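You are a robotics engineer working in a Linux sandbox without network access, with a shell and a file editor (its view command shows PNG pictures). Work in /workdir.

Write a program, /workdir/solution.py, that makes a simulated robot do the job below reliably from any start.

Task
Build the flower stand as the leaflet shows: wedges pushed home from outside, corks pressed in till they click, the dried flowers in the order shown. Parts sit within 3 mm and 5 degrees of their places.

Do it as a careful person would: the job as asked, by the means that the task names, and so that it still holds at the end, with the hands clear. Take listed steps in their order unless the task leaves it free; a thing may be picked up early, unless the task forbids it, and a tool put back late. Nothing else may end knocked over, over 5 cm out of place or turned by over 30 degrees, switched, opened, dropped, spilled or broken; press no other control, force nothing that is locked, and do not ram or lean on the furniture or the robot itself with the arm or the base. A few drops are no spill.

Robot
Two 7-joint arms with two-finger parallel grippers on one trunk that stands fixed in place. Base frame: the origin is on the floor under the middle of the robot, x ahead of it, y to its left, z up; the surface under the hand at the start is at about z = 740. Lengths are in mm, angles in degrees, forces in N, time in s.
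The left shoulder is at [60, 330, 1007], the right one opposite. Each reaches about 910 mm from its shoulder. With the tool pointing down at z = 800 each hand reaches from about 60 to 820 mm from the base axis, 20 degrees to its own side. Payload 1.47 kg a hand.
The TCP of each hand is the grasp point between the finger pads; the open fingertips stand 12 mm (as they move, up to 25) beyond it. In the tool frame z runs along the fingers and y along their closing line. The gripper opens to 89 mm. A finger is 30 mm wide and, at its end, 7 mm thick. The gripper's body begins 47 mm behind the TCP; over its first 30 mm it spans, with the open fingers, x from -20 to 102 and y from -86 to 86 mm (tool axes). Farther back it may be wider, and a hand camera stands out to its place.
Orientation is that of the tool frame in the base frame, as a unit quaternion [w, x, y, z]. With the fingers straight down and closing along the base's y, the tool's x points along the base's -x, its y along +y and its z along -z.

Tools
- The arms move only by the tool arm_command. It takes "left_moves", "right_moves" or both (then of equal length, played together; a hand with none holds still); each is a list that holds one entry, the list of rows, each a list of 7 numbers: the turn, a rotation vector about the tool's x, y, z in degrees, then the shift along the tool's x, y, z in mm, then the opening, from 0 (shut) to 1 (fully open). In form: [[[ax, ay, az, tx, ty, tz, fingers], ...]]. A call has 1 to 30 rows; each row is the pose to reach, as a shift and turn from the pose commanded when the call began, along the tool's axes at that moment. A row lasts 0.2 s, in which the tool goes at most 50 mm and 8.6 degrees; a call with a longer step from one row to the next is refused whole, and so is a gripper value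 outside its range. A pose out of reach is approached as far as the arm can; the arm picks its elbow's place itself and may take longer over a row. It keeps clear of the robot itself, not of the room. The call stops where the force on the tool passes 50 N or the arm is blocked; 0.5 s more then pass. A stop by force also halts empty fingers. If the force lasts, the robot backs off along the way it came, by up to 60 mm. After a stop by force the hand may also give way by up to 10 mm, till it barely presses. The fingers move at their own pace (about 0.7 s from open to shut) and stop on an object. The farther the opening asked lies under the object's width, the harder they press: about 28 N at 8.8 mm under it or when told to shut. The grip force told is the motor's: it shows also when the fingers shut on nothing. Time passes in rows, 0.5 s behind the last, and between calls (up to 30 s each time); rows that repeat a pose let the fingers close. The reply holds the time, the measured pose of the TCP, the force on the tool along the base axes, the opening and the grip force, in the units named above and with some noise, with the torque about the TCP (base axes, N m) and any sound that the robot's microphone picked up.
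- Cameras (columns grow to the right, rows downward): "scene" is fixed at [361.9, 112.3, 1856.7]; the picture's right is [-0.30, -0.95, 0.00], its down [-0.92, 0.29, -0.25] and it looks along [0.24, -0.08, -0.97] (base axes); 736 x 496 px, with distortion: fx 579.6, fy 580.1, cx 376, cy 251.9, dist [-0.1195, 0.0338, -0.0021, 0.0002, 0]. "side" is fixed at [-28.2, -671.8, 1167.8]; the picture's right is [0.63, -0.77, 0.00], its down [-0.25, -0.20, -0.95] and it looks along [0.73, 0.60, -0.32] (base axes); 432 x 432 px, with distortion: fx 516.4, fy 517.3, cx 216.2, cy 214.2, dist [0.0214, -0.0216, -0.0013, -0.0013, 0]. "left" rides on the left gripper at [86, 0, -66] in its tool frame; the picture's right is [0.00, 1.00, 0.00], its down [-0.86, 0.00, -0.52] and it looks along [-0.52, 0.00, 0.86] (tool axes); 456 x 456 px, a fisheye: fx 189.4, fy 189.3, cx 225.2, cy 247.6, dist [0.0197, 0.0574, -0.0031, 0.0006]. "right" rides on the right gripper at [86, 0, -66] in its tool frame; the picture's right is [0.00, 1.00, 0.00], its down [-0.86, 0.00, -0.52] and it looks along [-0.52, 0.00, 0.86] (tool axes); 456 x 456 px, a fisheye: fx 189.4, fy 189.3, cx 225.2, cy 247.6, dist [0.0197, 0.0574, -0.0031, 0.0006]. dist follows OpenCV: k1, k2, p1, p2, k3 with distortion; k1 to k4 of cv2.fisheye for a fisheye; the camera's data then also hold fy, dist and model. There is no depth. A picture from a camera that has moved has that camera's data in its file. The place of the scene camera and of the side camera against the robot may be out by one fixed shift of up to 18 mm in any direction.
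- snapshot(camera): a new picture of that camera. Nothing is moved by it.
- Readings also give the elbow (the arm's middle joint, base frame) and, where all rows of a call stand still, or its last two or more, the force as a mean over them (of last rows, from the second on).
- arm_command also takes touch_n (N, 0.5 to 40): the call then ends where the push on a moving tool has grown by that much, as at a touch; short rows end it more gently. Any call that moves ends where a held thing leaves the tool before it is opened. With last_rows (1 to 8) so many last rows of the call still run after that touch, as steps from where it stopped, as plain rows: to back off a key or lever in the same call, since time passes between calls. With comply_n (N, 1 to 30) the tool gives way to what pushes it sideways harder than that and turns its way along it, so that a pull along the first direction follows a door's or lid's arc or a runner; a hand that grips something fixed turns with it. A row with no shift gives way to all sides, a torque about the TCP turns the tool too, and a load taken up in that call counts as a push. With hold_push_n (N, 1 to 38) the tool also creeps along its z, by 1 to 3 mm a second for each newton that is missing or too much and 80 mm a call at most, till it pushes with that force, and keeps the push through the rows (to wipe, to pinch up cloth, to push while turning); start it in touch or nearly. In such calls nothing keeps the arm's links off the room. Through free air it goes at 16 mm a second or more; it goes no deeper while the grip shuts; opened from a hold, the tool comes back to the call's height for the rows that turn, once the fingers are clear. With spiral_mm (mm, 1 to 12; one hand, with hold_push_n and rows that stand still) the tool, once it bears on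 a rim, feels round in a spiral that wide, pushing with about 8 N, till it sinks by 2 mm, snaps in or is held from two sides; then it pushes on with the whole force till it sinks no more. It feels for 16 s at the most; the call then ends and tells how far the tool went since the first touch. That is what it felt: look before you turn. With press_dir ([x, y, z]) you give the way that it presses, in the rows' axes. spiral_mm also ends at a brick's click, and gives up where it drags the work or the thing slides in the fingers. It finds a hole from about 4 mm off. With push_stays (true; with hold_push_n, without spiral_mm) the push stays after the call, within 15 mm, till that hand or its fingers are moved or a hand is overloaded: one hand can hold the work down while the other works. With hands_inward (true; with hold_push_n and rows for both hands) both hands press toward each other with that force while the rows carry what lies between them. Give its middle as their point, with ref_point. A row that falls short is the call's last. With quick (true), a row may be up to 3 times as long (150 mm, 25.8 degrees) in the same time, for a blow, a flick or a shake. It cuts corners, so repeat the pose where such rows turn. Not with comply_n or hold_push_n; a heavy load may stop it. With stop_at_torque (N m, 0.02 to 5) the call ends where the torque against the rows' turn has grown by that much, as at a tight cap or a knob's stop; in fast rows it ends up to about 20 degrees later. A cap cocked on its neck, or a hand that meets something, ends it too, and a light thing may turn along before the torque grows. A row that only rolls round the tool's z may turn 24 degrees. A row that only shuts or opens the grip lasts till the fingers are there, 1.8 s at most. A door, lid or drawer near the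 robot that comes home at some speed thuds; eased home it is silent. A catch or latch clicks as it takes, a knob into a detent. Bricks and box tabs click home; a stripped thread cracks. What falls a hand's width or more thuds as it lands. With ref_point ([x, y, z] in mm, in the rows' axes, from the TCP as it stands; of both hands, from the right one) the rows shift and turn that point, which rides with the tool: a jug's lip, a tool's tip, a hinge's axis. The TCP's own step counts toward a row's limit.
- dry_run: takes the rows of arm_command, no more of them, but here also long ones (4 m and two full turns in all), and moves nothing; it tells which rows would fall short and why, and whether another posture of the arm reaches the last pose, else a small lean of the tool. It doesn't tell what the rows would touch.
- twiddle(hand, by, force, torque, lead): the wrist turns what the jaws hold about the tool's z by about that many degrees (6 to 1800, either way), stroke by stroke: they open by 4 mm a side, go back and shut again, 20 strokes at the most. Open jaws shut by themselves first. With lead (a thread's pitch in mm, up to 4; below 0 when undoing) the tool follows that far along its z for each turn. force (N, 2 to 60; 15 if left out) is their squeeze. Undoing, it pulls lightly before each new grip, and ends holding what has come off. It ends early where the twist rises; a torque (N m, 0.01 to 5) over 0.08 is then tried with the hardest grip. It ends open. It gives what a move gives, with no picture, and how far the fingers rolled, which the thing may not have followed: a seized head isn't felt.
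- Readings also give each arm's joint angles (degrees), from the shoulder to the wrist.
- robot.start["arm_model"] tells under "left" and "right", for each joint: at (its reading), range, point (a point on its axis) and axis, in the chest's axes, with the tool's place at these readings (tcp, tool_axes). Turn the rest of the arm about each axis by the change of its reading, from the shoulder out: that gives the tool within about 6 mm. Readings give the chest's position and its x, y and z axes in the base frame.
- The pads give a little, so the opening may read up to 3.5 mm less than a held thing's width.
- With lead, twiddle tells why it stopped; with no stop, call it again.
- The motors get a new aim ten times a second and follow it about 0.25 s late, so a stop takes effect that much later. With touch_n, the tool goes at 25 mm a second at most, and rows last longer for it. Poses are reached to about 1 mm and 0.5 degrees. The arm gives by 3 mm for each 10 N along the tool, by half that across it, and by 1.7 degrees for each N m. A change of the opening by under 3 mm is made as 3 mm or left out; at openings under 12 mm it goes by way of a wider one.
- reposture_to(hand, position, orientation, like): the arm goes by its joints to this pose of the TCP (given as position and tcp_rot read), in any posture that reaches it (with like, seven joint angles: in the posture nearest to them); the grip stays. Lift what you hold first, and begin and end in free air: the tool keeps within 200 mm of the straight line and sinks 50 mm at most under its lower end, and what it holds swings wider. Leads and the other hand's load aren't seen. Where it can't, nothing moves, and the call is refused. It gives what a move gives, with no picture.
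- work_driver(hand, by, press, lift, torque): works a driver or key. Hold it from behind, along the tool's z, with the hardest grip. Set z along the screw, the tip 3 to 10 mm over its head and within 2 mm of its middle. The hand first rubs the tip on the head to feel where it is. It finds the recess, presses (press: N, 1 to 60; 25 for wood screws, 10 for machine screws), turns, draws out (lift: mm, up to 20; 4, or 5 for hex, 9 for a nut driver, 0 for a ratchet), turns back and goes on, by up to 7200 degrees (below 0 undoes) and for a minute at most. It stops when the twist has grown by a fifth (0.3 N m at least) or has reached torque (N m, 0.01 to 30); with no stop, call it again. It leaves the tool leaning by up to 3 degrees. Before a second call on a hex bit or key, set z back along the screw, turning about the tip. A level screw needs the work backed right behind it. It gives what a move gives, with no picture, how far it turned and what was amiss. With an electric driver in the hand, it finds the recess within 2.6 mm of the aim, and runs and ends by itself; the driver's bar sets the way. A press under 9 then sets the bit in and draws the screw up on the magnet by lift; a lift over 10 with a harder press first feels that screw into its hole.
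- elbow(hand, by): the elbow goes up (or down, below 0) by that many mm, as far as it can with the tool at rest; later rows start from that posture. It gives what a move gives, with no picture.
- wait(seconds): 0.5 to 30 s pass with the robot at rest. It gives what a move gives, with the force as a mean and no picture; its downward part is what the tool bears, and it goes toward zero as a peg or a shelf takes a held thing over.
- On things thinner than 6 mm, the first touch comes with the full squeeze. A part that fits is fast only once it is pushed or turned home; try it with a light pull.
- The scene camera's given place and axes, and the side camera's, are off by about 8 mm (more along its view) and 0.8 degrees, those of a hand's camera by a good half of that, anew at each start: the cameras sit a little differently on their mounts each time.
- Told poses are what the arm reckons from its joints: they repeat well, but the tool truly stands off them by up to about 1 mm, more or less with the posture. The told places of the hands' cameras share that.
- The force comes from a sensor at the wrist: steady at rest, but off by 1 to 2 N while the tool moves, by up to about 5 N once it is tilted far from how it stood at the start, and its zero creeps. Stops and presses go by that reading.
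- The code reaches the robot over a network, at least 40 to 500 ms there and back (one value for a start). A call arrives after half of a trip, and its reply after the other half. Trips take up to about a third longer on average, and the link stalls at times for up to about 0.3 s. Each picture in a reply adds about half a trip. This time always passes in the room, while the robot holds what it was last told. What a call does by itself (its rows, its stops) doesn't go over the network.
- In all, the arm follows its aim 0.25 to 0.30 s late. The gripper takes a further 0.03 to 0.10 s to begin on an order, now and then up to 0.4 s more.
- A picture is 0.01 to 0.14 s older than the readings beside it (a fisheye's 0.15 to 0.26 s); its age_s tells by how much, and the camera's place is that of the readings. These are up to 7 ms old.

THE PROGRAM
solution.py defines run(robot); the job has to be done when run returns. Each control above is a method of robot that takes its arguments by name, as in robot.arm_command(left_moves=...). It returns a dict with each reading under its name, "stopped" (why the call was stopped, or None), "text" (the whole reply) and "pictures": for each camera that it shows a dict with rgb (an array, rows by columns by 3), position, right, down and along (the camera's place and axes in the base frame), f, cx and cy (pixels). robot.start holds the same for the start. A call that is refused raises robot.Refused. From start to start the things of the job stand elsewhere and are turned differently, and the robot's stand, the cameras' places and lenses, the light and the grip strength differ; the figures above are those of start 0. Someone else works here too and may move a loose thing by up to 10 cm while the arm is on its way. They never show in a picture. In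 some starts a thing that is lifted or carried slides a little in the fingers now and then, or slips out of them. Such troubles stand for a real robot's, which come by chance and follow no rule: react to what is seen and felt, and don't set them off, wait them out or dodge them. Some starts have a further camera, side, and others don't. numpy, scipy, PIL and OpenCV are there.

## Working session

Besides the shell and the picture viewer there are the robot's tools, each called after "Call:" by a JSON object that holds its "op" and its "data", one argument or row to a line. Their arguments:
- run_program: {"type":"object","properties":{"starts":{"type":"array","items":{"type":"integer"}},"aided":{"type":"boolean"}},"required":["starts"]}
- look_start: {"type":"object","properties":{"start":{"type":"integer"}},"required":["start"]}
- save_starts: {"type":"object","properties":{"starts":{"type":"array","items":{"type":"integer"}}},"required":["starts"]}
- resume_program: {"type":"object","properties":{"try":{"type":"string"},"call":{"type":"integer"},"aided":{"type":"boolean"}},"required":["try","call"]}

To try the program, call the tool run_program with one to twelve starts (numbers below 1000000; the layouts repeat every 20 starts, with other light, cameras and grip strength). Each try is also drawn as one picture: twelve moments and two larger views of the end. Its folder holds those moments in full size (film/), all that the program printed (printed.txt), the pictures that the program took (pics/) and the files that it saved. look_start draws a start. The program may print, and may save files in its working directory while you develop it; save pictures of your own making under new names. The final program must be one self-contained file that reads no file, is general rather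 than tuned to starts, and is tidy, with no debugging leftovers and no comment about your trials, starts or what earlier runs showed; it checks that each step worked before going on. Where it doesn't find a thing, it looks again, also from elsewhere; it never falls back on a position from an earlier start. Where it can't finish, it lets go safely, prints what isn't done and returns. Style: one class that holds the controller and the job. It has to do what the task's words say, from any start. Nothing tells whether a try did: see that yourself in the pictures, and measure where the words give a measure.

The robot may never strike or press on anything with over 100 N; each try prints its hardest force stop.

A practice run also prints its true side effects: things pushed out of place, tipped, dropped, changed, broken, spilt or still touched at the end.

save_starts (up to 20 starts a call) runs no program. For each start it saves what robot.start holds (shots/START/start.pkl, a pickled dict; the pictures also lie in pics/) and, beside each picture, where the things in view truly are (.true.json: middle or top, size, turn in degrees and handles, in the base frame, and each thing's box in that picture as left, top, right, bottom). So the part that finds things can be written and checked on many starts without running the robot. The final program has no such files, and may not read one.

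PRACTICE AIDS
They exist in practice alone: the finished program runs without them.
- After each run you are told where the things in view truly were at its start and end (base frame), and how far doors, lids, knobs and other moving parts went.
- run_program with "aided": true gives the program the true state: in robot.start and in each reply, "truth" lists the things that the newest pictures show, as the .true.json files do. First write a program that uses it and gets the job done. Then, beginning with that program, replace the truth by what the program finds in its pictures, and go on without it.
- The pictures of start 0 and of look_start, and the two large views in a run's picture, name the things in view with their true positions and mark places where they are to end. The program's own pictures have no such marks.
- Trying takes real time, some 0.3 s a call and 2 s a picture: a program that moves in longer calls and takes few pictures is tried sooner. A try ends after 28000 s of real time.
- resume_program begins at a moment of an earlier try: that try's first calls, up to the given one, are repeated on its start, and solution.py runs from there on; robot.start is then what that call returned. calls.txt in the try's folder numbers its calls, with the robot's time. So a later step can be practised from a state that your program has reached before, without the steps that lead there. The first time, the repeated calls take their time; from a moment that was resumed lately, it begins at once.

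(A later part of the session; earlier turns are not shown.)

View /workdir/runs/013_start107/film.png

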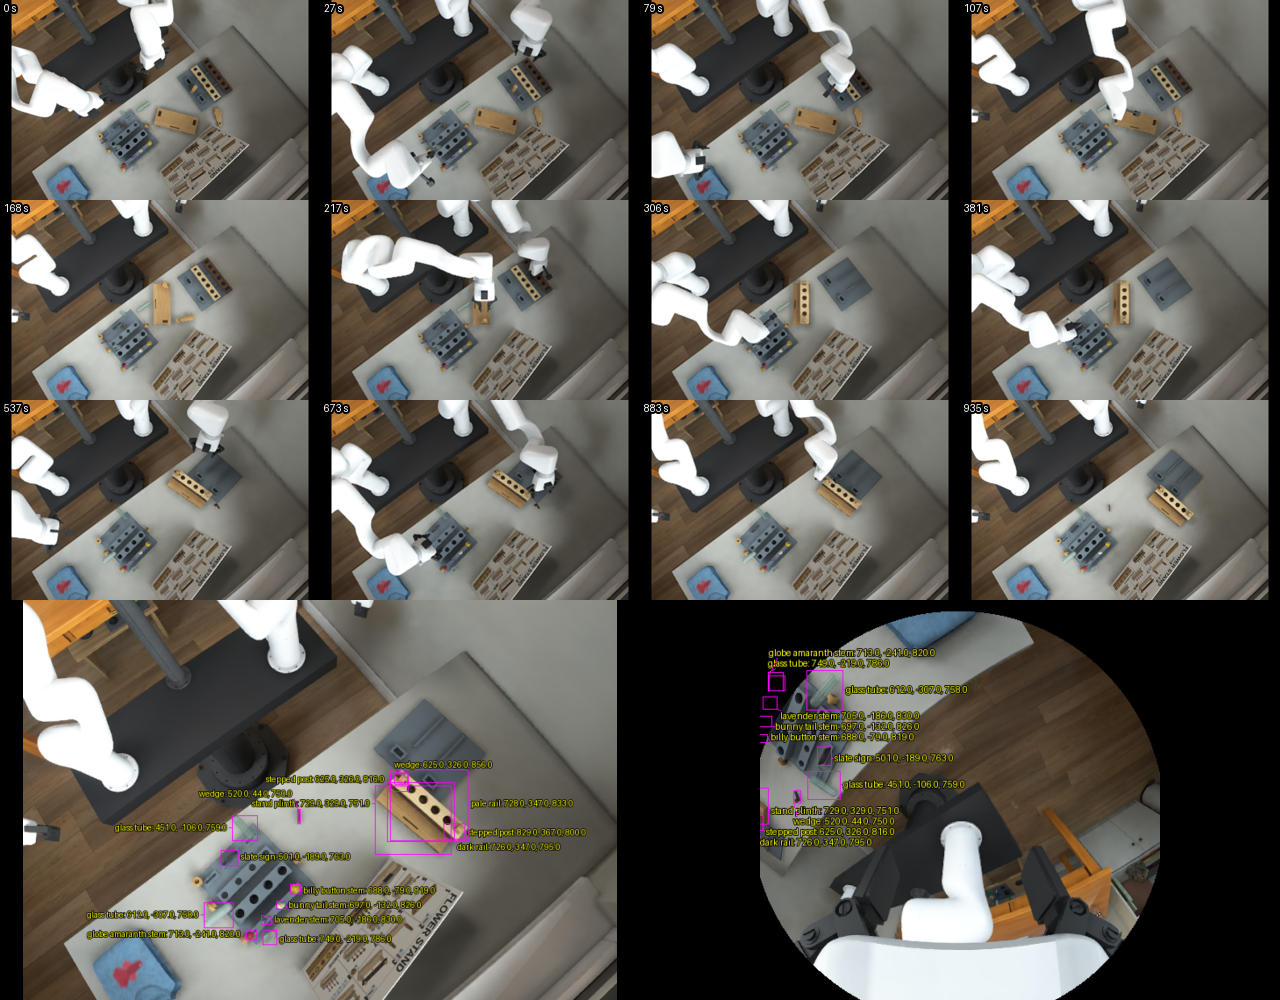

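```bash
cd /workdir; W=230 ./lg.py 13 107 378 560 | cut -c1-230 | head -170
```

```text
379 #184 r r1 [631.1 43.5 926.3] l15 w 15.7
381 #185 r repost [513.6 -159. 835.9] l30 w 15.7
#186Lr  k32 confirm wedge edges 0.64 fill 0.65 moved 2.4
 confirm wedge (514.9 -143.9 758.0) y83 t0L ERR[-1.1 -2.9 0.0 y0 t0]
385 #187 r r13 t3 [517.3 -130.4 784.9] l30 w 15.7
386 #188 r r1 [517.3 -130.6 785.] l30 w 6.4
388 #189 r r5 [517.2 -130.7 830.3] l30 w 6.4
392 #190 r r19 [433.5 222.8 867.7] l30 w 6.1
#191Lr  k33 slid 0.09 0.22 [0.9 -0.7 -0.3] [-0. 2.1 -0.]
 sight 0.60 0.55 moved 0.8 plin 0.64/19 pale 0.57/64 post 0.58/55 wedg 0.09/10
 sight plinth (545.3 113.9 751.6) y-37 t0L ERR[-0.7 -1.1 0.6 y-0 t0] | wedge (444.2 214.5 840.5) y142 t0L ERR[2.2 -1.5 3.5 y0 t-4]
394 #192 r r1 [433.4 222.5 871.] l30 w 6.1
#193Lr  k34 slid 0.34 0.39 [-0.2 -0.1 -0.6] [0.1 -0.6 -0.1]
 sight 0.62 0.58 moved 0.5 plin 0.61/20 pale 0.59/64 post 0.62/59 wedg 0.34/20
 sight plinth (545.3 113.6 751.3) y-37 t0L ERR[-0.7 -1.4 0.3 y-0 t0] | wedge (443.9 214.0 844.0) y142 t0L ERR[1.9 -2.0 3.0 y0 t-4]
395 #194 r r3 [438.3 218.7 868.9] l30 w 6.1
397 #195 r r6 t5 [454.9 205.4 867.9] l30 F [-1.6, 1.1, 0.4] w 6.1
#196Lr  k35 slid 0.17 0.20 [-1.1 0.3 2.6] [0. -2. -0.1]
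 sight 0.36 0.38 0.40 0.40 0.38 0.60 0.59 0.44 0.27 moved 22.8 plin 0.62/20 pale 0.54/69 post 0.58/52 wedg 0.17/6
 sight plinth (563.1 99.3 751.1) y-38 t0L ERR[3.1 -3.7 0.1 y0 t0] | wedge (465.6 197.2 840.6) y142 t0L ERR[2.6 -1.8 2.6 y0 t-4]
 wedge out 31.2 rise 0.0 [0. 0.]
398 #197 r r1 [452.7 207.5 868.] l30 w 6.1
#198Lr  k36 slid 0.16 0.31 [0.5 -0.4 -0.3] [-0. 1.3 0.]
 sight 0.61 0.57 moved 1.6 plin 0.62/20 pale 0.60/68 post 0.58/52 wedg 0.16/8
 sight plinth (562.0 100.4 751.4) y-38 t0L ERR[2.0 -2.6 0.4 y0 t0] | wedge (463.4 199.2 840.7) y142 t0L ERR[2.4 -1.8 2.7 y0 t-4]
400 #199 r r1 [451.1 210.2 870.2] l30 w 6.1
#200Lr  k37 slid 0.37 0.45 [0.7 -0.7 -0.5] [0. 1.5 -0.1]
 sight 0.64 0.60 moved 0.8 plin 0.63/19 pale 0.61/66 post 0.63/57 wedg 0.37/16
 sight plinth (561.2 100.5 751.2) y-38 t0L ERR[1.2 -2.5 0.2 y0 t0] | wedge (461.8 201.5 843.3) y142 t0L ERR[2.8 -2.5 3.3 y0 t-4]
402 #201 r r4 [454. 207.1 874.] l30 w 6.1
403 #202 r r9 t2.5 [454.1 207.3 871.4] l29 w 6.1 TOUCH4
404 #203 r r1 [454.9 206.7 873.5] l29 w 6.1
406 #204 r r6 t5 [471.1 193.9 871.9] l29 w 6.1
#205Lr  k38 slid 0.33 0.45 [4.4 -3.9 1.2] [0. 5.2 -0.]
 sight 0.66 0.47 0.46 0.45 0.40 0.38 0.34 0.35 0.61 SLID moved 0.3 plin 0.69/27 pale 0.65/92 post 0.63/46 wedg 0.45/34
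 sight plinth (561.5 100.4 751.5) y-38 t0L ERR[1.5 -2.6 0.5 y0 t0] | wedge (485.9 182.1 846.5) y142 t6L ERR[5.9 -5.9 4.5 y0 t2]
 wedge out 1.0 rise 4.5 [0. 0.]
409 #206 r r7 [494.2 175.8 924.7] l30 w 16.0
#207Lr  k39 sight 0.72 0.69 moved 0.9 plin 0.78/42 pale 0.79/112 post 0.57/41 wedg 0.37/36
 sight plinth (561.2 101.2 751.4) y-38 t0L ERR[1.2 -1.8 0.4 y0 t0] | wedge (656.6 49.4 840.6) y-38 t0L ERR[-0.4 -0.6 0.6 y0 t0]
 check wedg 0.37/-0.25
414 #208 r r18 [483.8 184.5 909.4] l0 w 57.9
#209Lr  k40 sight 0.60 0.58 moved 0.4 plin 0.57/81 pale 0.75/227 dark 0.40/59 post 0.62/36 post 0.50/50 wedg 0.25/72 wedg 0.34/18
 sight plinth (561.5 101.4 751.2) y-38 t0L ERR[1.5 -1.6 0.2 y0 t0] | wedge (657.2 49.9 840.5) y-38 t0L ERR[0.2 -0.1 0.5 y0 t0]
 check wedg 0.25/-0.15
 SETBACK the wedge is not in its seat
419 #210 r r17 [552.3 -170.2 1057.] l8 w 57.9
423 #211 r r17 [260.1 -459.4 1081.5] l0 w 57.9
428 #212 l r22 [476.2 191.6 921.6] l25 w 88.3
#213Ll 430 #214 l r1 [476.1 191.6 921.4] l25 w 88.3
431 #215 l repost [492. 155.3 937.1] l23 w 88.3
433 #216 l repost [499.8 191.4 921.7] l25 F [0.0, -0.8, -1.6] w 88.3
#217Ll 438 #218 l r22 [480.7 195.5 908.6] l13 w 88.3
444 #219 l r22 [480.6 167.2 921.1] l25 w 88.3
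#220Ll  k41 search wedge 11 8 [477.4 188.8 840.2] fill 0.47 edges 0.42 False
 inspect wedge (477.4 188.8 840.2) y141 t7 ERR[0.4 -0.2 0.2 y-2 t-2]
 PLAN wedge left seat 1 cost 4.0 grasp 18 [477. 189. 840.]
450 #221 l r17 [483. 183.5 919.9] l24 w 16.3
#222Ll  k42 confirm wedge edges 0.44 fill 0.44 moved 0.9
 confirm wedge (477.6 188.2 839.6) y141 t7 ERR[0.6 -0.8 -0.4 y-2 t-2]
453 #223 l r13 t3 [464.5 198.3 863.7] l23 F [1.6, 0.1, -0.4] w 16.3
454 #224 l r1 [464.7 198. 864.9] l23 F [1.5, 0.4, -0.6] w 6.4
456 #225 l r5 [464.9 197.2 910.1] l23 F [2.3, -0.6, -2.5] w 6.1
458 #226 l r7 [452.3 210.5 880.2] l29 F [-3.3, 3.4, 24.7] w 6.4
460 #227 l r4 [450.3 210.4 908.4] l30 F [1.8, -0.1, -3.4] w 6.1
 SETBACK the hand met something on its way
 PLAN wedge left seat 1 cost 10.1 grasp 68 [461. 202. 881.]
462 #228 l r7 [453.2 209.4 880.4] l29 F [-1.7, 3.3, 23.3] w 6.4
463 #229 l r4 [450.3 210.2 908.9] l30 F [2.0, -0.2, -3.7] w 6.4
 SETBACK the hand met something on its way
 PLAN wedge left seat 1 cost 15.1 grasp 68 [461. 202. 882.]
471 #230 l r7 [453.2 209. 880.3] l29 F [-1.7, 1.6, 18.9] w 6.1
472 #231 l r4 [450.6 209.6 910.4] l30 F [2.0, 0.1, -3.2] w 6.1
 SETBACK the hand met something on its way
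 PLAN wedge left seat 1 cost 20.0 grasp 68 [461. 202. 883.]
479 #232 l r7 [450.5 210.8 872.] l29 F [-1.4, 2.3, 6.1] w 6.1
#233Ll  k43 slid 0.13 0.18 [-1.1 0.8 2.8] [-0. -1.8 0.]
 sight 0.17 0.23 0.13 moved 4.3 plin 0.50/23 pale 0.31/67 post 0.12/63 wedg 0.13/30
 SETBACK the stand is not to be made out
 PLAN wedge left seat None cost 21.4 grasp 68 [461. 203. 845.] park [433. -13. 740.]
490 #234 l r19 [426.7 -24.3 881.3] l29 F [-2.1, 1.4, 1.3] w 6.4 stopped in row 17 (left hand): the force on the tool passed its limit at 58 N (the readings are from after the crash
491 #235 l r4 [427.9 -24.1 921.] l29 F [0.4, -0.4, -4.8] w 6.4
 SETBACK the hand met something on its way
 PLAN wedge left seat None cost 23.5 grasp 68 [441. -20. 894.] park [432. 310. 740.]
499 #236 l r17 [428.9 303.5 882.9] l30 w 0.0 stopped in row 13 (left hand): the held thing left the tool; the commanded pose is now the measured one
501 SETBACK the wedge slipped out of the fingers
505 #237 l r12 [436.5 321.3 836.9] l26 F [0.9, -0.5, 13.5] w 87.0
506 #238 l r4 [432.2 319.7 868.1] l25 w 89.0
 SETBACK the hand met something on its way
512 #239 l r22 [467. 205.3 919.1] l12 w 89.0
516 #240 l r22 [480.7 114.6 973.2] l6 w 89.0
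#241Ll 520 #242 l r12 [638.3 186.6 973.5] l6 w 89.0
#243Ll 523 #244 l r12 [640. 269.5 973.4] l6 w 89.0
#245Ll 528 #246 l r18 [649.8 433.6 973.6] l6 w 89.0
#247Ll 529 #248 l r1 [649.8 433.6 973.6] l6 w 89.0
531 #249 l repost [496.3 424.9 973.3] l6 w 89.0
#250Ll 537 #251 r r22 [422.8 -354.4 1051.1] l5 w 89.0
542 #252 r r22 [499.8 -163.1 972.4] l6 w 89.0
#253Lr 545 #254 r r12 [620.3 -211.7 972.8] l6 w 89.0
#255Lr 550 #256 r r18 [623.5 -286.5 973.5] l6 w 89.0
#257Lr 551 #258 r r1 [623.5 -286.5 973.5] l6 w 89.0
553 #259 r repost [616.1 -386.2 974.1] l6 w 89.0
#260Lr 556 #261 r r10 [512.9 -423.9 972.9] l6 w 89.0
#262Lr  k44 gone lavender -0.46382967094010547
 gone globe amaranth -0.5498086298514622
 gone tube -0.8975604486478013
 gone tube -0.9065993699820473
 gone cork -0.7425987313258808
 gone cork -0.3150087876798764
 gone cork -0.713202331383221
 laid out lavender fill 0.75 edges 0.37
 laid out globe amaranth fill 0.75 edges 0.35
 tube ends 0.58
 search tube 284 150 [612.3 -306.8 758.2] fill 0.95 edges 0.82 False
 tube ends 0.59
 search tube 134 111 [451.5 -105.5 759.2] fill 0.86 edges 0.78 False
 search cork 8590 557 [556. 254.5 783.2] fill 0.99 edges 0.13 False
 search cork 8033 550 [581.6 267.6 762.9] fill 0.98 edges 0.14 False
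 search cork 7483 561 [601.9 274.1 771.8] fill 0.98 edges 0.14 False
 search cork 6922 563 [611.8 262.1 770.5] fill 0.98 edges 0.12 False
 search cork 6359 539 [653.8 295. 779.4] fill 0.98 edges 0.12 False
 search cork 5820 484 [630.9 364. 770.5] fill 0.93 edges 0.12 False
 search cork 5336 486 [482.1 254.9 770.2] fill 0.86 edges 0.15 False
 search wedge 125 93 [757.3 372.1 743.] fill 0.88 edges 0.61 True
 survey plinth (561.5 101.4 751.2) y-38 t0L ERR[-14.5 -193.6 0.2 y-55 t0] | pale rail (572.6 115.4 825.5) y-38 t0L ERR[-2.4 -197.6 -7.5 y-55 t-4] | dark rail (572.3 115.5 787.2) y-38 t0L ERR[0.3 -196.5 -7.8 y-55 t-4] | rail tray (
```

```bash
cd /workdir; cat src/60_job.py
```

```text
    # ------------------------------------------------------------ taking and putting

    def close_on(self, hand, grasp, goal, floor=0.0):
        """Goes from the stand-off to a grasp and shuts the fingers; returns whether they hold that width.

        Fingertips that would end just above the floor of a thin thing feel for it first.
        """
        if self.feel(hand, 3, goal @ shift(z=-40), goal) < 2.5 or self.feel(hand, 4, goal) < 2.5:
            gap = carry(self.tool(hand), oblong(30, grasp.width, fingertip(grasp.width)))[:, 2].min() - floor
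            if 0.5 < gap < 4:
                self.go(hand, moved(self.tool(hand), -gap * Z), pace=1, touch_n=2)
            self.grip(hand, 0)
            if grasp.least < self.width(hand) < grasp.width + 3:
                return True
        self.let_go(hand, grasp.opening)
        return False

    def let_go(self, hand, opening):
        self.load, self.openings[hand], tool = None, opening, self.tool(hand)
        self.go(hand, tool, tool, tool @ shift(z=-STAND_OFF), pace=16)

    def pick(self, move):
        thing, hand, grasp = move.thing, move.hand, move.grasp
        thing.pose, self.openings[hand] = move.pose, grasp.opening
        self.confirm(thing, self.look_from(hand, thing.pose @ grasp.pose @ shift(z=-STAND_OFF)))
        goal, floor = thing.pose @ grasp.pose, self.relief(self.known(thing))[0].ravel()[cells(self.middle(thing))]
        thin = thing.kind in ('wedge', 'sign', *FLOWERS) and abs(thing.pose[2, 2]) < 0.5
        if not self.close_on(hand, grasp, goal, floor * thin):
            thing.misses += 1
            self.lose(thing)
            raise RuntimeError(f'the fingers missed the {thing.kind}')
        taken = grasp.pose @ pose((inverse(goal) @ self.tool(hand))[:3, 3] * (1, 0, 1))
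        self.load = Record(thing=thing, hand=hand, grasp=Record(**{**vars(grasp), 'pose': taken}), taken=taken,
                           handicap=0, missed=False)
        thing.home, thing.misses = False, 0
        self.go(hand, moved(self.tool(hand), 45 * Z), pace=12)

    def park(self, move):
        """Puts the load down on the table, to be taken in another way."""
        thing, hand, grasp = self.load.thing, self.load.hand, self.load.grasp
        goal = move.place @ grasp.pose
        self.travel(hand, moved(goal, 25 * Z))
        self.feel(hand, 3, moved(goal, -5 * Z))
        self.let_go(hand, grasp.opening)
        self.lose(thing)

    def aim(self, move, short, aside=0.0):
        """The tool's pose with the load so far short of its seat."""
        return self.seat_pose(move.thing.kind, move.seat, short) @ shift(y=aside) @ move.symmetry @ self.load.grasp.pose

    def stand_in_view(self, hand, tool):
        """How many of the stand's edge samples the camera would see with the loaded tool at this pose."""
        lens = self.robot.start['pictures'][hand]
        view = Record(pose=tool @ self.mounts[hand], lens=lens, rgb=lens['rgb'],
                      gripper=Record(pose=tool, shape=gripper_shape(round(self.width(hand)))))
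        return sum(self.visible_edges(view, thing, self.known(thing, self.load.thing)).trust.sum()
                   for thing in self.stand())

    def sight_from_beside(self, hand):
        """Holds the load to one side, and if need be higher or farther back, for the camera to see the stand."""
        tool, heights = self.tool(hand), self.relief(self.obstacles())[-1]
        shifts = np.array([side * tool[:3, 1] + away for away in (0, 90 * Z, -90 * tool[:3, 2]) for side in (-60, 60)])
        ways = np.array([[moved(tool, share * by) for share in (0.3, 0.5, 0.75, 1)] for by in shifts])
        costs = self.reach_costs(hand, ways[:, -1], heights) + norm(shifts) / 8
        costs += [max(0, 130 - self.stand_in_view(hand, way[-1])) / 6 for way in ways]
        costs[[self.headroom(heights, way, self.bulk(hand)).min() < 3 for way in ways]] = np.inf
        self.log('beside', costs.round(1), [round(self.stand_in_view(hand, way[-1])) for way in ways])  #DBG
        if costs.min() < np.inf:
            self.follow(hand, ways[costs.argmin(), -1])
        self.sight([self.look(hand)])
        self.follow(hand, tool)

    def line_up(self, move):
        """Looks and corrects till the load hangs before its seat."""
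        hand, start = move.hand, norm(STEPS[move.thing.kind].entry)
        for _ in range(4):
            if 'rail' in move.thing.kind or not self.sight([self.look(hand)]):
                self.sight_from_beside(hand)
            if apart(self.tool(hand), self.aim(move, start)) < 2.5:
                return
            if apart(self.tool(hand), self.aim(move, start)) > 12:
                raise RuntimeError('the stand or the load has moved')
            self.go(hand, self.aim(move, start))

    def lower_in(self, move, attempt, aside):
        """Lowers the load into its seat; returns whether it went in, or else lifts it off the rim.

        A rail that lands on one post swings in the fingers under a light push, so it is first dipped a little only.
        """
        hand, kind, short = move.hand, move.thing.kind, move.grasp.short
        start, across = norm(STEPS[kind].entry), unit(np.cross(self.tool(hand)[:3, 1], Z))
        aside = aside @ (across, np.cross(Z, across))
        over, dipped, goal = (moved(self.aim(move, height), aside) for height in (start - 7, start - 16, short or -3))
        self.go(hand, over, pace=5)
        unloaded, left, enough = self.force(hand)[2], np.inf, {'tube': 15, 'sign': 7.5 - short}.get(kind, 7.5)
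        if 'rail' not in kind or self.feel(hand, 4, dipped) < 2.5 and self.force(hand)[2] < unloaded + 1.3:
            left = self.feel(hand, 3 if kind in FLOWERS else 5, goal)
            if left > 6 and kind not in FLOWERS:
                left = self.feel(hand, 7, goal)
            if left > enough and attempt % 2 and kind in ('post', 'sign'):
                self.push_down(hand, 7, spiral_mm=3)
                self.go(hand, moved(self.tool(hand), 3.5 * Z))
                left = self.tool(hand)[2, 3] - goal[2, 3]
        self.log('lowered', move.thing.kind, 'left %.1f' % left, aside.round(1))  #DBG
        no_tube = kind == 'cork' and left < 1.2
        if left < enough and not no_tube:
            return True
        self.go(hand, moved(self.tool(hand), (over[2, 3] + 7 - self.tool(hand)[2, 3]) * Z), pace=15)
        if no_tube:
            self.lose(self.holder(kind, move.seat))
            raise RuntimeError('there is no tube under the cork')
        return False

    def stands_out(self, wedge, seat):
        """How far a wedge is from being home."""
        return (inverse(self.seat_pose('wedge', seat)) @ wedge.pose)[0, 3]

    def slide_in(self, move, attempt, aside):
        """Slides a wedge into its post; returns whether it went in, or else draws it back.

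        After a miss its tip first feels for the top of the rail. The stand yields before a wedge that misses, so it
        is the camera that tells.
        """
        hand, way, rise = move.hand, self.seat_pose('wedge', move.seat)[:3, 0], aside[1]
        before, goal = (self.aim(move, short, aside[0]) for short in (28, move.grasp.short))
        if attempt:
            self.go(hand, moved(self.tool(hand), 5 * Z), moved(before, 5 * Z), pace=5)
            if self.go(hand, moved(before, -8 * Z), pace=1.5, touch_n=2.5) > 1.5:
                rise += (self.tool(hand) - before)[2, 3] + 2
        self.go(hand, moved(before, rise * Z), pace=5)
        self.feel(hand, 5, moved(before, rise * Z - way), moved(goal, rise * Z))
        self.sight([self.look(hand)], *[moved(self.plinth.pose, -pushed * way) for pushed in range(4, 30, 4)])
        out = self.stands_out(move.thing, move.seat)
        self.log('wedge out %.1f rise %.1f' % (out, rise), aside)  #DBG
        if out > 11.5:
            self.go(hand, moved(self.tool(hand), (34 - out) * (way + Z / 16)), pace=10)
        return out <= 11.5

    def seat(self, move):
        """Puts the load in its seat, lets go of it and makes sure that it stays there."""
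        thing, hand = move.thing, move.hand
        self.travel(hand, self.aim(move, norm(STEPS[thing.kind].entry)))
        for attempt, aside in enumerate(STEPS[thing.kind].asides):
            self.line_up(move)
            if (self.slide_in if thing.kind == 'wedge' else self.lower_in)(move, attempt, aside):
                break
            self.load.missed = True
        else:
            self.load.handicap += 30
            raise RuntimeError(f'the {thing.kind} does not go in')
        self.load, thing.seat = None, move.seat
        thing.short = self.stands_out(thing, move.seat) if thing.kind == 'wedge' else 0
        self.let_go(hand, 2 * thing.shape.corners[:, 0].max() + 5 if thing.kind in FLOWERS else move.grasp.opening)
        self.check_seated([thing], [self.look(hand)])

    # ------------------------------------------------------------ the steps

    def drag(self, posts, *shunned):
        """Slides the plinth, by one of the posts in it, to where both hands can work on it, if there is a way."""
        plan = self.plan_drag(posts, shunned)
        if not plan:
            return
        hand, post, grasp, grip, way = plan.hand, plan.post, plan.grasp, plan.grip, plan.way
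        self.log('drag', hand, way[0][:2, 3].round(), round(heading(way[0][:, 0])), way[-1][:2, 3].round(), round(heading(way[-1][:, 0])), 'cost %.1f %.1f' % (plan.cost, grasp.cost))  #DBG
        self.openings[hand] = grasp.opening
        self.rest(other_hand(hand))
        self.sight([self.look_from(hand, self.plinth.pose @ grip @ shift(z=-STAND_OFF))])
        if apart(self.plinth.pose, way[0]) > 5:
            raise RuntimeError('the stand has moved')
        if not self.close_on(hand, grasp, self.plinth.pose @ grip):
            self.lose(post)
            raise RuntimeError('the fingers missed the post')
        start = self.tool(hand)
        self.go(hand, *[moved(place @ grip, (start - place @ grip)[2, 3] * Z) for place in way[1:]], pace=25)
        for thing in self.stand():
            thing.pose = self.tool(hand) @ inverse(start) @ thing.pose
        self.let_go(hand, grasp.opening)
        self.check_seated([post], [self.look(hand)])

    def choose_site(self, post):
        self.drag([post])
        post.home = True

    def work_on(self, thing, options, *left_out):
        """Brings a hand over a seated part; returns it with its grasp and the pose at which it does its work."""
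        symmetries = thing.shape.symmetries
        hand, grasp, k = self.best_hold(self.seat_pose(thing.kind, thing.seat) @ symmetries, options,
                                        self.relief(self.known(thing, *left_out)))
        self.openings[hand], grip = grasp.opening, symmetries[k] @ grasp.pose
        goal = self.seat_pose(thing.kind, thing.seat) @ grip
        self.check_seated([thing], [self.look_from(hand, goal @ shift(z=-40))])
        if apart(goal, self.seat_pose(thing.kind, thing.seat) @ grip) > 12:
            raise RuntimeError('the stand has moved')
        return hand, grasp, self.seat_pose(thing.kind, thing.seat) @ grip

    def pinch(self, wedge):
        """Pushes a wedge home, with one finger on its head and the other behind the post.

        That may jolt the other wedge loose, which therefore gets a second push.
        """
        hand, grasp, goal = self.work_on(wedge, PINCHES, self.holder('wedge', wedge.seat))
        if wedge.short > 3 or self.stands_out(wedge, wedge.seat) > 3:
            for other in self.of_kind('wedge'):
                if other.home:
                    other.short, other.home = 2.5, False
        self.log('pinch out %.1f' % self.stands_out(wedge, wedge.seat))  #DBG
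        if self.feel(hand, 4, goal @ shift(z=-25), goal) < 2.5:
            self.grip(hand, 0)
            for _ in range(3):
                if self.width(hand) > 31.5:
                    self.grip(hand, self.width(hand) + 6)
                    self.grip(hand, 0)
        width = self.width(hand)
        self.let_go(hand, grasp.opening)
        self.log('pinched', width)  #DBG
        if width < 27:
            self.lose(wedge)
        if not 27 <= width < 31.5:
            raise RuntimeError('the wedge is not home')
        wedge.short, wedge.home = 0, True
        self.check_seated([wedge], [self.look(hand)])

    def nudge(self, wedge):
        """Pushes a wedge home with the edge of one finger, for the tubes leave no room behind the post.

        The push goes so far that the stand yields; the last look at the stand tells whether it has worked.
        """
        hand, grasp, beside = self.work_on(wedge, NUDGES)
        down = self.feel(hand, 4, beside) < 2.5
        if down:
            self.feel(hand, 5, moved(beside, -(NUDGE + 2.5) * self.seat_pose('wedge', wedge.seat)[:3, 0]))
            self.go(hand, blend(self.tool(hand), beside, 0.4), pace=8)
        self.let_go(hand, grasp.opening)
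        if not down:
            raise RuntimeError('the finger did not get beside the wedge')
        wedge.short, wedge.home = 0, True
        self.jolted = [other for other in self.jolted if other is not wedge]

    def press(self, cork):
        """Presses a cork in, ever harder, till it clicks, and aims against the way in which the push bends the arm.

        The snap jolts the wedges, so each is down for up to two nudges at the end.
        """
        hand, _, goal = self.work_on(cork, PRESSES)
        self.clicked, self.jolted, last = False, 2 * self.of_kind('wedge'), 0
        if self.feel(hand, 3, moved(goal, 15 * Z), moved(goal, -4 * Z)) < 8:
            inward = unit((self.shoulder(hand) - goal[:3, 3]) * (1, 1, 0))
            for force in (16, 27, 38):
                if not self.clicked:
                    self.push_down(hand, force, 0.15 * (force - last) * inward)
                    last = force
            if not self.clicked:
                self.go(hand, moved(self.tool(hand), -4 * Z), moved(self.tool(hand), -4 * Z), pace=1)
        self.go(hand, moved(self.tool(hand), 0.5 * last * Z), moved(self.tool(hand), (30 + 0.5 * last) * Z), pace=10)
        self.log('pressed', last, self.clicked)  #DBG
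        if not self.clicked:
            raise RuntimeError('the cork did not click')
        cork.home = True

    def fetch(self, things):
        """Brings one of these parts to a seat, or a stage nearer to it, or out of the way."""
        if any(map(self.doubt, things)):
            return
        for parks in (0, 250):
            move = min((self.plan(thing, parks) for thing in things), key=lambda move: move.cost + 8 * move.pose[2, 2])
            if move.cost < DETOUR + 4:
                break
        if not self.load and (move.cost > 3 * DETOUR or move.thing.misses > 1):
            other = min(map(self.way_out, things), key=lambda move: move.cost)
            move = other if other.cost < np.inf else move
            if self.doubt(move.thing):
                return
        self.log('PLAN', move.thing.kind, move.hand, 'seat', move.seat, 'cost %.1f' % move.cost, 'grasp', [g is move.grasp for g in GRASPS[move.thing.kind] + [move.grasp]].index(True), 'loose' * (move.grasp.least == 2), self.middle(move.thing).round(), 'park %s' % move.place[:3, 3].round() if move.seat is None else '')  #DBG
        if move.cost == np.inf:
            for thing in things:
                thing.clear = False
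            if not self.load:
                self.drag([post for post in self.of_kind('post') if post.seat is not None], move.thing)
            raise RuntimeError(f'no way was found to move the {move.thing.kind}')
        if not self.load:
            self.pick(move)
        (self.park if move.seat is None else self.seat)(move)

    def doubt(self, thing):
        """Has a thing looked at closely, with its like beside it, unless it is upright and not tiny; tells if so."""
        plain = thing.kind != 'wedge' and thing.pose[2, 2] > 0.99 and (thing.level or thing.kind in FLOWERS)
        if self.load or thing.clear or plain:
            return False
        place = self.middle(thing)
        for other in self.known(*self.stand()):
            if other.kind == thing.kind and norm(self.middle(other) - place) < 40:
                self.lose(other)
        return True

    def sight_wedge(self, wedge, views):
        """Finds how far a seated wedge stands out, by fitting it to the views from several depths."""
        fits = []
        for short in (0, 5, 10, 15):
            wedge.pose = self.seat_pose('wedge', wedge.seat, short)
            free = freedom([wedge], wedge.pose, *STEPS['wedge'].slack)
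            edges = self.agreement(self.fit([wedge], views, [free], FINE_STAGES, self.known(wedge)), [wedge])
            fits.append((edges + 0.3 * self.fill(wedge, views) - 0.1 * (short > 0), self.stands_out(wedge, wedge.seat)))
        wedge.short = max(0, max(fits)[1])

    def check_stand(self):
        """Looks at the whole stand from two sides, and makes sure that every part is in its place."""
        hand, tools = self.vantages(HANDS, carry(self.plinth.pose, (0, -15, 90)), 2, (25, 45), (115, 160, 210))
        views, wedges = [self.look_from(hand, tool) for tool in tools], self.of_kind('wedge')
        self.sight(views)
        for wedge in wedges:
            self.sight_wedge(wedge, views)
        self.check_seated(self.stand()[1:], views)
        self.log('wedges', np.round([(wedge.short, self.stands_out(wedge, wedge.seat), getattr(wedge, 'seen', 0)) for wedge in wedges], 1).tolist())  #DBG
        self.jolted = [wedge for wedge in wedges if wedge.short > 2]
        if self.jolted:
            raise RuntimeError('a wedge is not home')

    def clutter(self):
        """The loose parts that lie on the plinth or lean on it."""
        to_plinth = inverse(self.plinth.pose)
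        return [thing for thing in self.known(*self.stand()) if thing.kind in STEPS
                and (np.abs(carry(to_plinth @ thing.pose, thing.shape.cloud)[:, :2]) < (120, 48)).all(1).any()]

    def open_step(self):
        """The kind of part that the leaflet asks for next, and the seated part of it that isn't yet home."""
        for kind in STEPS:
            loose = [thing for thing in self.of_kind(kind) if thing.seat is not None and not thing.home
                     and kind in ('post', 'wedge', 'cork')]
            if loose or self.free_seats(kind):
                return kind, (loose or [None])[0]
        return None, None

    def next_step(self):
        """Does what is next to do; returns whether the stand is done."""
        lost = [thing for thing in self.things if thing.pose is None and thing.last is not None]
        kind, loose = self.open_step()
        due = [thing for thing in self.known(*self.stand()) if thing.kind == kind]
        if self.load:
            self.fetch([self.load.thing])
        elif self.plinth.pose is None or any(thing.kind in FLAT_THINGS for thing in lost):
            self.survey()
        elif lost:
            self.inspect(lost[0])
        elif kind and not (loose or due):
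            self.survey()
        elif self.clutter():
            self.fetch(self.clutter())
        elif loose:
            push = self.pinch if len(self.free_seats('tube')) == len(TUBE_X) else self.nudge
            {'post': self.choose_site, 'wedge': push, 'cork': self.press}[kind](loose)
        elif kind:
            self.fetch(due)
        elif self.jolted:
            self.nudge(self.jolted.pop())
        else:
            self.check_stand()
            return True
        return False

    def withdraw(self):
        """Puts down what a hand still holds, and takes both hands clear."""
        for hand in HANDS * 2:
            try:
                if self.load:
                    move = self.plan(self.load.thing, 250)
                    self.park(move) if move.cost < np.inf else self.set_down()
                self.rest(hand)
            except Exception as trouble:
                print('While withdrawing:', trouble)

    def set_down(self):
        hand = self.load.hand
        self.feel(hand, 3, moved(self.tool(hand), (TABLE - self.tool(hand)[2, 3]) * Z))
        self.let_go(hand, self.load.grasp.opening)

    def build(self):
        done, trouble = False, 'too many steps'
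        for _ in range(200):
            try:
                done = self.next_step()
            except Exception as setback:
                self.setbacks, trouble = self.setbacks + 1, setback
                self.log('SETBACK', setback, *[] if type(setback) is RuntimeError else ['CRASH', __import__('traceback').format_exc()])  #DBG
                if self.load:
                    self.load.handicap += 6
            if done or self.setbacks > 25:
                break
        self.setbacks, self.giving_up = 0, True
        self.withdraw()
        if done:
            print('The flower stand is built.')
        else:
            left = [kind for kind in STEPS if self.free_seats(kind) or kind == self.open_step()[0]]
            print(f'Not done: {", ".join(left) or "the last check"} ({trouble}).')
```

```bash
cd /workdir; for s in 101 108 113 115 116 117 118; do echo "== $s"; grep -h "SETBACK" runs/013_start$s/log.txt | cut -c1-150; done
```

```text
== 101
 270.4 SETBACK the stand or the load has moved
== 108
 628.2 SETBACK the fingers missed the cork
 702.4 SETBACK the fingers missed the cork
 754.4 SETBACK the fingers missed the cork
 814.0 SETBACK the fingers missed the cork
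 874.1 SETBACK the fingers missed the cork
 935.6 SETBACK the fingers missed the cork
 994.5 SETBACK the fingers missed the cork
1053.8 SETBACK the fingers missed the cork
1111.2 SETBACK the fingers missed the cork
1170.3 SETBACK the fingers missed the cork
1234.8 SETBACK the fingers missed the cork
1234.8 SETBACK debug time limit
== 113
 768.9 SETBACK the cork slipped out of the fingers
== 115
 498.7 SETBACK the wedge slipped out of the fingers
 912.5 SETBACK the cork is not where it was
 950.1 SETBACK the cork slipped out of the fingers
1038.4 SETBACK the fingers missed the cork
1084.0 SETBACK the fingers missed the cork
1098.2 SETBACK a pose is out of reach
1298.6 SETBACK the billy button is not where it was
1429.9 SETBACK the bunny tail is not in its seat
== 116
1201.4 SETBACK the bunny tail does not go in
1414.4 SETBACK the bunny tail does not go in
1542.0 SETBACK the bunny tail does not go in
1690.8 SETBACK the bunny tail does not go in
1898.9 SETBACK the bunny tail does not go in
1918.0 SETBACK debug time limit
== 117
  99.0 SETBACK the post slipped out of the fingers
 132.9 SETBACK the post slipped out of the fingers
 542.7 SETBACK the tube is not where it was
 914.8 SETBACK the tube slipped out of the fingers
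1102.7 SETBACK no way was found to move the tube
1124.7 SETBACK no way was found to move the tube
1144.8 SETBACK no way was found to move the tube
1163.2 SETBACK no way was found to move the tube
1185.4 SETBACK no way was found to move the tube
1207.3 SETBACK no way was found to move the tube
1229.1 SETBACK no way was found to move the tube
1229.1 SETBACK debug time limit
== 118
 251.4 SETBACK the pale rail slipped out of the fingers
 943.7 SETBACK the sign slipped out of the fingers
1044.5 SETBACK the sign is not where it was
1288.8 SETBACK the sign is not where it was
1313.0 SETBACK the sign is not where it was
1439.7 SETBACK the sign does not go in
```

```bash
cd /workdir; cat src/12_kit.py src/17_grasp.py
```

```text
# ---------------------------------------------------------------- the kit

TABLE, EDGE_TO_LEAFLET = 740.0, 450.0
POST_X, ROW_Y, TUBE_X = 104.0, 18.0, (-66.0, -22.0, 22.0, 66.0)
TRAY_Y = (-84.0, -28.0, 28.0, 84.0)
ON_FACE = [turn(X, 90), turn(X, -90)]


def rail_shape(colour, slot_width):
    holes = [hole(oblong(16.8, slot_width, 10, x)) for x in (-POST_X, POST_X)]
    holes += [hole(circle(25.4, 10, x)) for x in TUBE_X]
    return shape(colour, [block(244, 48, 0, 10)], holes=holes, spacing=4, order=2, levels=(0, 16))


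def post_shape():
    profile = [(27, 0), (30, 1.5), (30, 16), (42, 16), (42, 36), (30, 36), (30, 71.5), (25, 74), (20, 74),
               (20, 105), (14, 108)]
    slot = np.array([[8, -3.4, 84], [8, 3.4, 84], [8, 3.4, 94.7], [8, -3.4, 94.7]])
    solids = [block(16, 30, 0, 72), block(16, 42, 16, 36), block(16, 20, 72, 106), block(16, 14, 106, 108)]
    return shape('oak', solids, [body(*[oblong(16, *ring) for ring in profile])],
                 [hole(slot, -X), hole(carry(turn(Z, 180), slot), X)], 2.5, [turn(Y, 90), turn(X, 90)], 2)


def wedge_shape():
    rings = [oblong(top, 6, x, -top / 2) for top, x in ((7, -24), (10, 0), (20, 0), (20, 14))]
    solids = [block(14, 6, 0, 20, x=7), block(24, 6, 0, 7, x=-12), block(12, 6, 7, 8.5, x=-6)]
    return shape('walnut', solids, [body(*[carry(turn(Y, 90), ring) for ring in rings])], spacing=1.5,
                 rests=[*ON_FACE, turn(Y, 18), turn(Y, -18), turn(X, 180) @ turn(Y, -28)],
                 levels=(0, 8, 90))


def stem_shape(colour, length, width, head):
    """A dried flower of that length, with a head of that width and height."""
    angles = np.radians(np.linspace(-80, 80, 9))
    bloom = turned(*zip(width * np.cos(angles), length - head / 2 + head / 2 * np.sin(angles)))
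    stalk = turned((3, 0), (3, length - head))
    stalk.facets = stalk.facets[:0]
    solids = [rod(3, 0, length - head), rod(0.55 * width, length - head + 1, length - 1),
              rod(0.9 * width, length - 0.7 * head, length - 0.3 * head)]
    lying = turn(Y, np.degrees(np.arccos((width - 3) / (2 * length - head))))
    model = shape(colour, solids, [bloom, stalk], spacing=4, rests=[lying], order=24)
    model.corners = np.r_[model.corners, circle(3, 0)]
    model.neck, model.radius = length - head, length
    return model


SHAPES = {
    'rail tray': shape('slate', [block(260, 240, 0, 8), *[block(45, 31.5, 8, 24.8, x, -80) for x in (-65, 65)],
                                 *[block(8, 140, 8, 16, x, 42.5) for x in (-44, 44)]], spacing=6, levels=[0]),
    'parts tray': shape('slate', [block(260, 240, 0, 8), block(35, 202, 8, 20, -35), block(41, 208, 8, 39, 35),
                                  block(19, 188, 8, 47, 100), block(20, 71, 8, 13.5, -100),
                                  *[block(20, 52, 8, 13.5, -100, y) for y in (-82, 82)]], spacing=6, levels=[0],
                        holes=[hole(circle(width, z, x, y))
                               for width, z, x in ((19.5, 20, -35), (25.8, 39, 35)) for y in TRAY_Y]),
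    'plinth': shape('oak', [block(244, 100, 0, 22)], spacing=4, levels=[0],
                    holes=[*[hole(oblong(16.3, 30.3, 22, x, ROW_Y)) for x in (-POST_X, POST_X)],
                           hole(oblong(57.6, 5, 22, 0, -38))]),
    'dark rail': rail_shape('walnut', 30.6),
    'pale rail': rail_shape('oak', 20.4),
    'post': post_shape(),
    'wedge': wedge_shape(),
    'tube': shape('glass', [rod(25, 7, 92), rod(18, 1, 7)], spacing=3, rests=[turn(Y, 90), turn(Y, 72)], order=24,
                  bodies=[turned((9, 0), (15.5, 1.2), (20.5, 3.8), (23.8, 7.3), (25, 11.5), (25, 92))]),
    'cork': shape('oak', [rod(28, 0, 11), rod(19, -10, 0)], [turned((17, -10), (21, -6), (21, 0), (28, 0), (28, 11))],
                  [hole(circle(12.3, 11))], 3, [turn(Y, tilt) for tilt in (62, 90, 180)], 24, (0, 8, 10)),
    'lavender': stem_shape('purple', 164, 14.5, 44),
    'billy button': stem_shape('yellow', 143, 23.5, 24),
    'globe amaranth': stem_shape('crimson', 144, 20.5, 25),
    'bunny tail': stem_shape('cream', 156, 19.5, 36),
    'sign': shape('slate', [block(56, 4, 0, 30)], rests=ON_FACE[:1], order=2),
}
FLAT_THINGS = ('rail tray', 'parts tray', 'plinth')
LARGE_THINGS = ('plinth', 'pale rail', 'dark rail', 'rail tray', 'parts tray')
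FLOWERS = ('lavender', 'billy button', 'globe amaranth', 'bunny tail')
KIT = (*LARGE_THINGS, 'post', 'post', *FLOWERS, *['tube'] * 4, *['cork'] * 4, 'wedge', 'wedge', 'sign')

# Poses that are easily taken for each other, and where things lie against others in the kit as it is laid out.
LOOK_ALIKES = {'plinth': [turn(Z, 180)], 'rail': [shift(-44), shift(44)], 'tray': [turn(Z, 90 * k) for k in (1, 2, 3)]}
LAID_OUT = {'dark rail': ('pale rail', [turn(Z, angle) @ shift(0, 85) for angle in (0, 180)]),
            'rail tray': ('dark rail', [turn(Z, angle) @ shift(0, -85, -16) for angle in (0, 180)]),
            'sign': ('parts tray', [shift(-100, 0, 8) @ turn(Z, -90)]),
            **{flower: ('parts tray', [shift(100, y, 8) for y in TRAY_Y]) for flower in FLOWERS}}


# ---------------------------------------------------------------- grasps and seats

def grasps(width, rows, frame=pose(), cost=0.0, plays=(10, 6)):
    """Ways to hold a thing, with the fingers closing along the frame's y and the camera on either side.

    A row holds the tool's tilt toward the frame's x, the x and z of a point on the fingertips' edge, how far the
    edge's middle lies from that point, and how far short of its seat the thing is let go; None where it can't be
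    seated in this grasp. A play is how much wider than the thing the fingers open.
    """
    return [Record(pose=frame @ shift(x, 0, z) @ turn(Y, 180 + tilt) @ shift(aside) @ turn(Z, side)
                   @ shift(z=-fingertip(width)), width=width, least=max(width - 2.5, width / 2),
                   opening=width + play, short=short, cost=cost + 1.5 * (play < plays[0]))
            for tilt, x, z, aside, short in rows for side in (0, 180) for play in plays]


def seen_from_below(options, cost):
    """The grasps, made dearer as far as they put the camera over the thing, from where it sees little of it."""
    return [Record(**{**vars(grasp), 'cost': grasp.cost + cost * max(0, grasp.pose[2, 0]) * (grasp.short is not None)})
            for grasp in options]


def stem_grasps(neck):
    """By the stalk, just under the head; the fingers stop above the cork, and the flower slides the rest."""
    rows = [(90, -10, neck - 2.5, -16, 136.5 - neck), (75, -9, neck - 5, -16, 138 - neck)]
    lying = [(90, -3.5, neck - 3, -16, 137 - neck), (90, -2, 85, 0, None), (90, -2, 50, 0, None)]
    return grasps(3, rows, plays=[13]) + grasps(3, lying, cost=3, plays=[13])


def leaning_grasps(flower):
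    """Grasps all along the stalk of a lying flower, which keep the fingers off its head and off the table."""
    slope = flower.rests[1][2, 2]
    rows = [(tilt, -0.3 - slope * z, z, -16 if tilt <= 90 else 16, None) for tilt in range(30, 151, 15)
            for z in np.arange(flower.neck - (33 - tilt / 3 if tilt <= 90 else 32), 10, -12)]
    return grasps(3, rows, cost=2, plays=[10])


ACROSS, BACK_ACROSS = turn(Z, -90), turn(Z, 90)
WEDGE_ENDS = [(90, -1.8, 1.5, 16, None), (90, -1.8, 0, 4, None), (90, -1.8, 12, -16, None)]
POST_GRASPS = (grasps(16, [(0, 0, 80, 0, 0), (15, 0, 82, 0, 0), (30, 0, 84, 0, 0)], ACROSS, plays=(14, 6))
               + grasps(20, [(0, 0, 80, 0, 0), (15, 0, 82, 0, 0), (30, 0, 86, 0, 0)], cost=0.5, plays=(14, 6))
               + grasps(20, [(30, -6.5, 88, -16, 0), (45, -6.5, 91, -16, 0), (60, -6.5, 100, -16, 0),
                             (90, -6.5, 108, -16, 0)], cost=1)
               + grasps(30, [(90, -6.5, 54, 0, None), (120, -6.5, 46, 16, None), (135, -6.5, 53, 16, None)], cost=1)
               + grasps(16, [(45, -8, 85, -16, 0), (90, -8, 55, 0, None)], ACROSS, cost=2, plays=[10]))
SIGN_GRASPS = (grasps(56, [(tilt, x, 12.5, 16, 0) for tilt, x in ((20, 10), (30, 4), (45, 2), (60, -3))], ACROSS)
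               + grasps(56, [(55, -0.9, 28, -16, 4), (90, -1, 12.5, 16, 0)], ACROSS, cost=5, plays=[8])
               + grasps(56, [(0, 0, 12.5, 0, None), (90, -1, 1.5, 16, None)], ACROSS, plays=[8]))
RAIL_GRASPS = (grasps(48, [(0, 0, -2, 0, 0), (15, 0, 0, 0, 0), (30, 0, 2, 0, 0)], plays=(12, 6))
               + grasps(48, [(0, 0, 1.5, 0, 0), (15, 0, 5.5, 0, 0)], cost=1, plays=(12, 6))
               + grasps(48, [(0, 26, -2, 0, 0), (0, 26, 1.5, 0, 0)], cost=1, plays=(12, 6)))
GRASPS = {
    'post': seen_from_below(POST_GRASPS, 18),
    'dark rail': RAIL_GRASPS,
    'pale rail': RAIL_GRASPS,
    'wedge': (grasps(6, [(0, -3, 7.5, -16, 7), (-15, 1.5, 4, -16, 7), (15, -3, 11, -16, 7)])
              + grasps(6, [(0, -3, 11, -16, 7), (-15, 1.5, 7, -16, 7), (-30, 6.5, 4, -16, 7), (-30, 6.5, 7, -16, 7),
                           (30, -3, 17.5, -16, 7)], cost=1.5, plays=[10])
              + grasps(6, [(0, 13, 7.5, 16, None), (-18, 0, 8, 0, None), (18, 0, 10, 0, None), (90, -4, 10, 0, None),
                           (150, 7, 13, 0, None)], cost=1, plays=[10])
              + [grasp for frame in (ACROSS, BACK_ACROSS) for grasp in
                 grasps(38, WEDGE_ENDS, shift(-5) @ frame, plays=(8, 5))
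                 + grasps(20, [(90, -1.8, z, 0, None) for z in (0, -10, 10)], shift(7, 0, 10) @ frame @ turn(X, 90),
                          cost=1, plays=[8])]),
    'tube': (grasps(25, [(0, 0, 72, 0, 0), (15, 0, 75, 0, 0), (30, 0, 76, 6, 0)])
             + grasps(25, [(30, -10.5, 81, -16, 5), (45, -10.5, 87, -16, 6), (60, -10.5, 92, -16, 6),
                           (90, -10.5, 99, -16, 3)], cost=1, plays=[7])
             + grasps(25, [(90, -8, 50, 0, None), (120, -10.5, 40, 16, None), (135, -10.5, 46, 16, None)], plays=[8])),
    'cork': (grasps(28, [(0, 0, 1.5, 0, 0), (15, 8, 1.5, 16, 0)])
             + grasps(28, [(0, 0, 4.5, 0, 0), (30, 4.5, 1.5, 16, 0), (30, 8.7, -2, 16, 0), (45, 5, -1.5, 16, 0),
                           (60, -2, 0.5, 16, 0), (45, 10.5, -11, 16, 0), (60, 3.5, -9, 16, 0), (75, -3, -7, 16, 0),
                           (90, -6, 5, 0, None), (180, 0, 9.5, 0, None), (135, 10.5, 9.5, -16, None),
                           (150, 14.5, 9.5, -16, None)], cost=1, plays=[8])),
    **{flower: stem_grasps(SHAPES[flower].neck) for flower in FLOWERS},
    'sign': seen_from_below(SIGN_GRASPS, 4),
}
NUDGE = 20.0
PINCHES = grasps(30, [(tilt, 0, 14, 0, 0) for tilt in (0, -15, 15, -30, 30)], shift(-1) @ ACROSS, plays=[28])
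NUDGES = [grasp for opening in (56, 30) for side in (-1, 1) for grasp in
          grasps(opening, [(tilt, 14 + NUDGE, 9, -15, 0) for tilt in (0, 15, 30)], shift(y=side * (opening / 2 + 4)),
                 plays=[0])]
PRESSES = grasps(0, [(0, 0, 11, 0, 0), (12, 8, 11, 16, 0), (25, 8, 11, 16, 0)], plays=[0])
DRAGS = [grasp for frame, width in ((pose(), 20), (turn(Z, 180), 20), (ACROSS, 16), (BACK_ACROSS, 16))
         for grasp in grasps(width, [(0, 0, 80, 0, 0), (15, 0, 82, 0, 0)], frame, plays=[12])
         + grasps(width, [(0, 0, 86, 0, 0), (15, 0, 90, 0, 0), (30, 0, 94, 0, 0)], frame, cost=3, plays=[12])]


def fitting(seats, into, entry, slack, parked, tries):
    """How a kind of part goes on the stand, and on the table.

    That is: its seats in the plinth's frame, the kind of part that takes it, from where it comes to its seat, the
    shifts and turns that it can make there, the ways in which it may be put down for a new grasp, and by what steps
    it is tried farther aside when it doesn't go in.
    """
    return Record(seats=seats, into=into, entry=np.array(entry, float), slack=slack, parked=parked,
                  asides=tries * np.array([(0, 0), (0, 0), (1, 0), (-1, 0), (0, 1), (0, -1), (2, 0), (-2, 0)]))


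STEPS = {
    'post': fitting([shift(x, ROW_Y, 6) for x in (-POST_X, POST_X)], 'plinth', 26 * Z, (0.2, (0.5, 0.5, 0.7)),
                    [pose(), turn(Y, 90)], 0.7),
    'dark rail': fitting([shift(0, ROW_Y, 42)], 'plinth', 82 * Z, (0.4, 0.15), [pose()], 0.65),
    'pale rail': fitting([shift(0, ROW_Y, 80)], 'plinth', 44 * Z, (0.5, 0.15), [pose()], 0.65),
    'wedge': fitting([shift(0, ROW_Y, 90.3) @ turn(Z, angle) @ shift(POST_X + 8) for angle in (0, 180)], 'post',
                     (34, 0, 2.1), ((3, 0.3, 0.5), 1.5), [turn(X, 8), turn(X, -8), pose(), *ON_FACE], 0.7),
    'tube': fitting([shift(x, ROW_Y, 22) for x in TUBE_X], 'pale rail', 78 * Z, (0.3, 0.3), [turn(Y, 90), pose()], 3),
    'cork': fitting([shift(x, ROW_Y, 114) for x in TUBE_X], 'tube', 19 * Z, (0.6, 1.0), [pose(), turn(Y, 90)], 1.5),
    **{flower: fitting([shift(x, ROW_Y, 25)], 'cork', 112 * Z, ((1.5, 1.5, 1), (2.5, 2.5, 0.1)),
                       SHAPES[flower].rests[1:], 5)
       for flower, x in zip(FLOWERS, TUBE_X)},
    'sign': fitting([shift(0, -38, 12)], 'plinth', 19 * Z, (0.5, (2, 0.2, 0.5)), [pose(), ON_FACE[0]], 0.8),
}
DETOUR = 14.0
```

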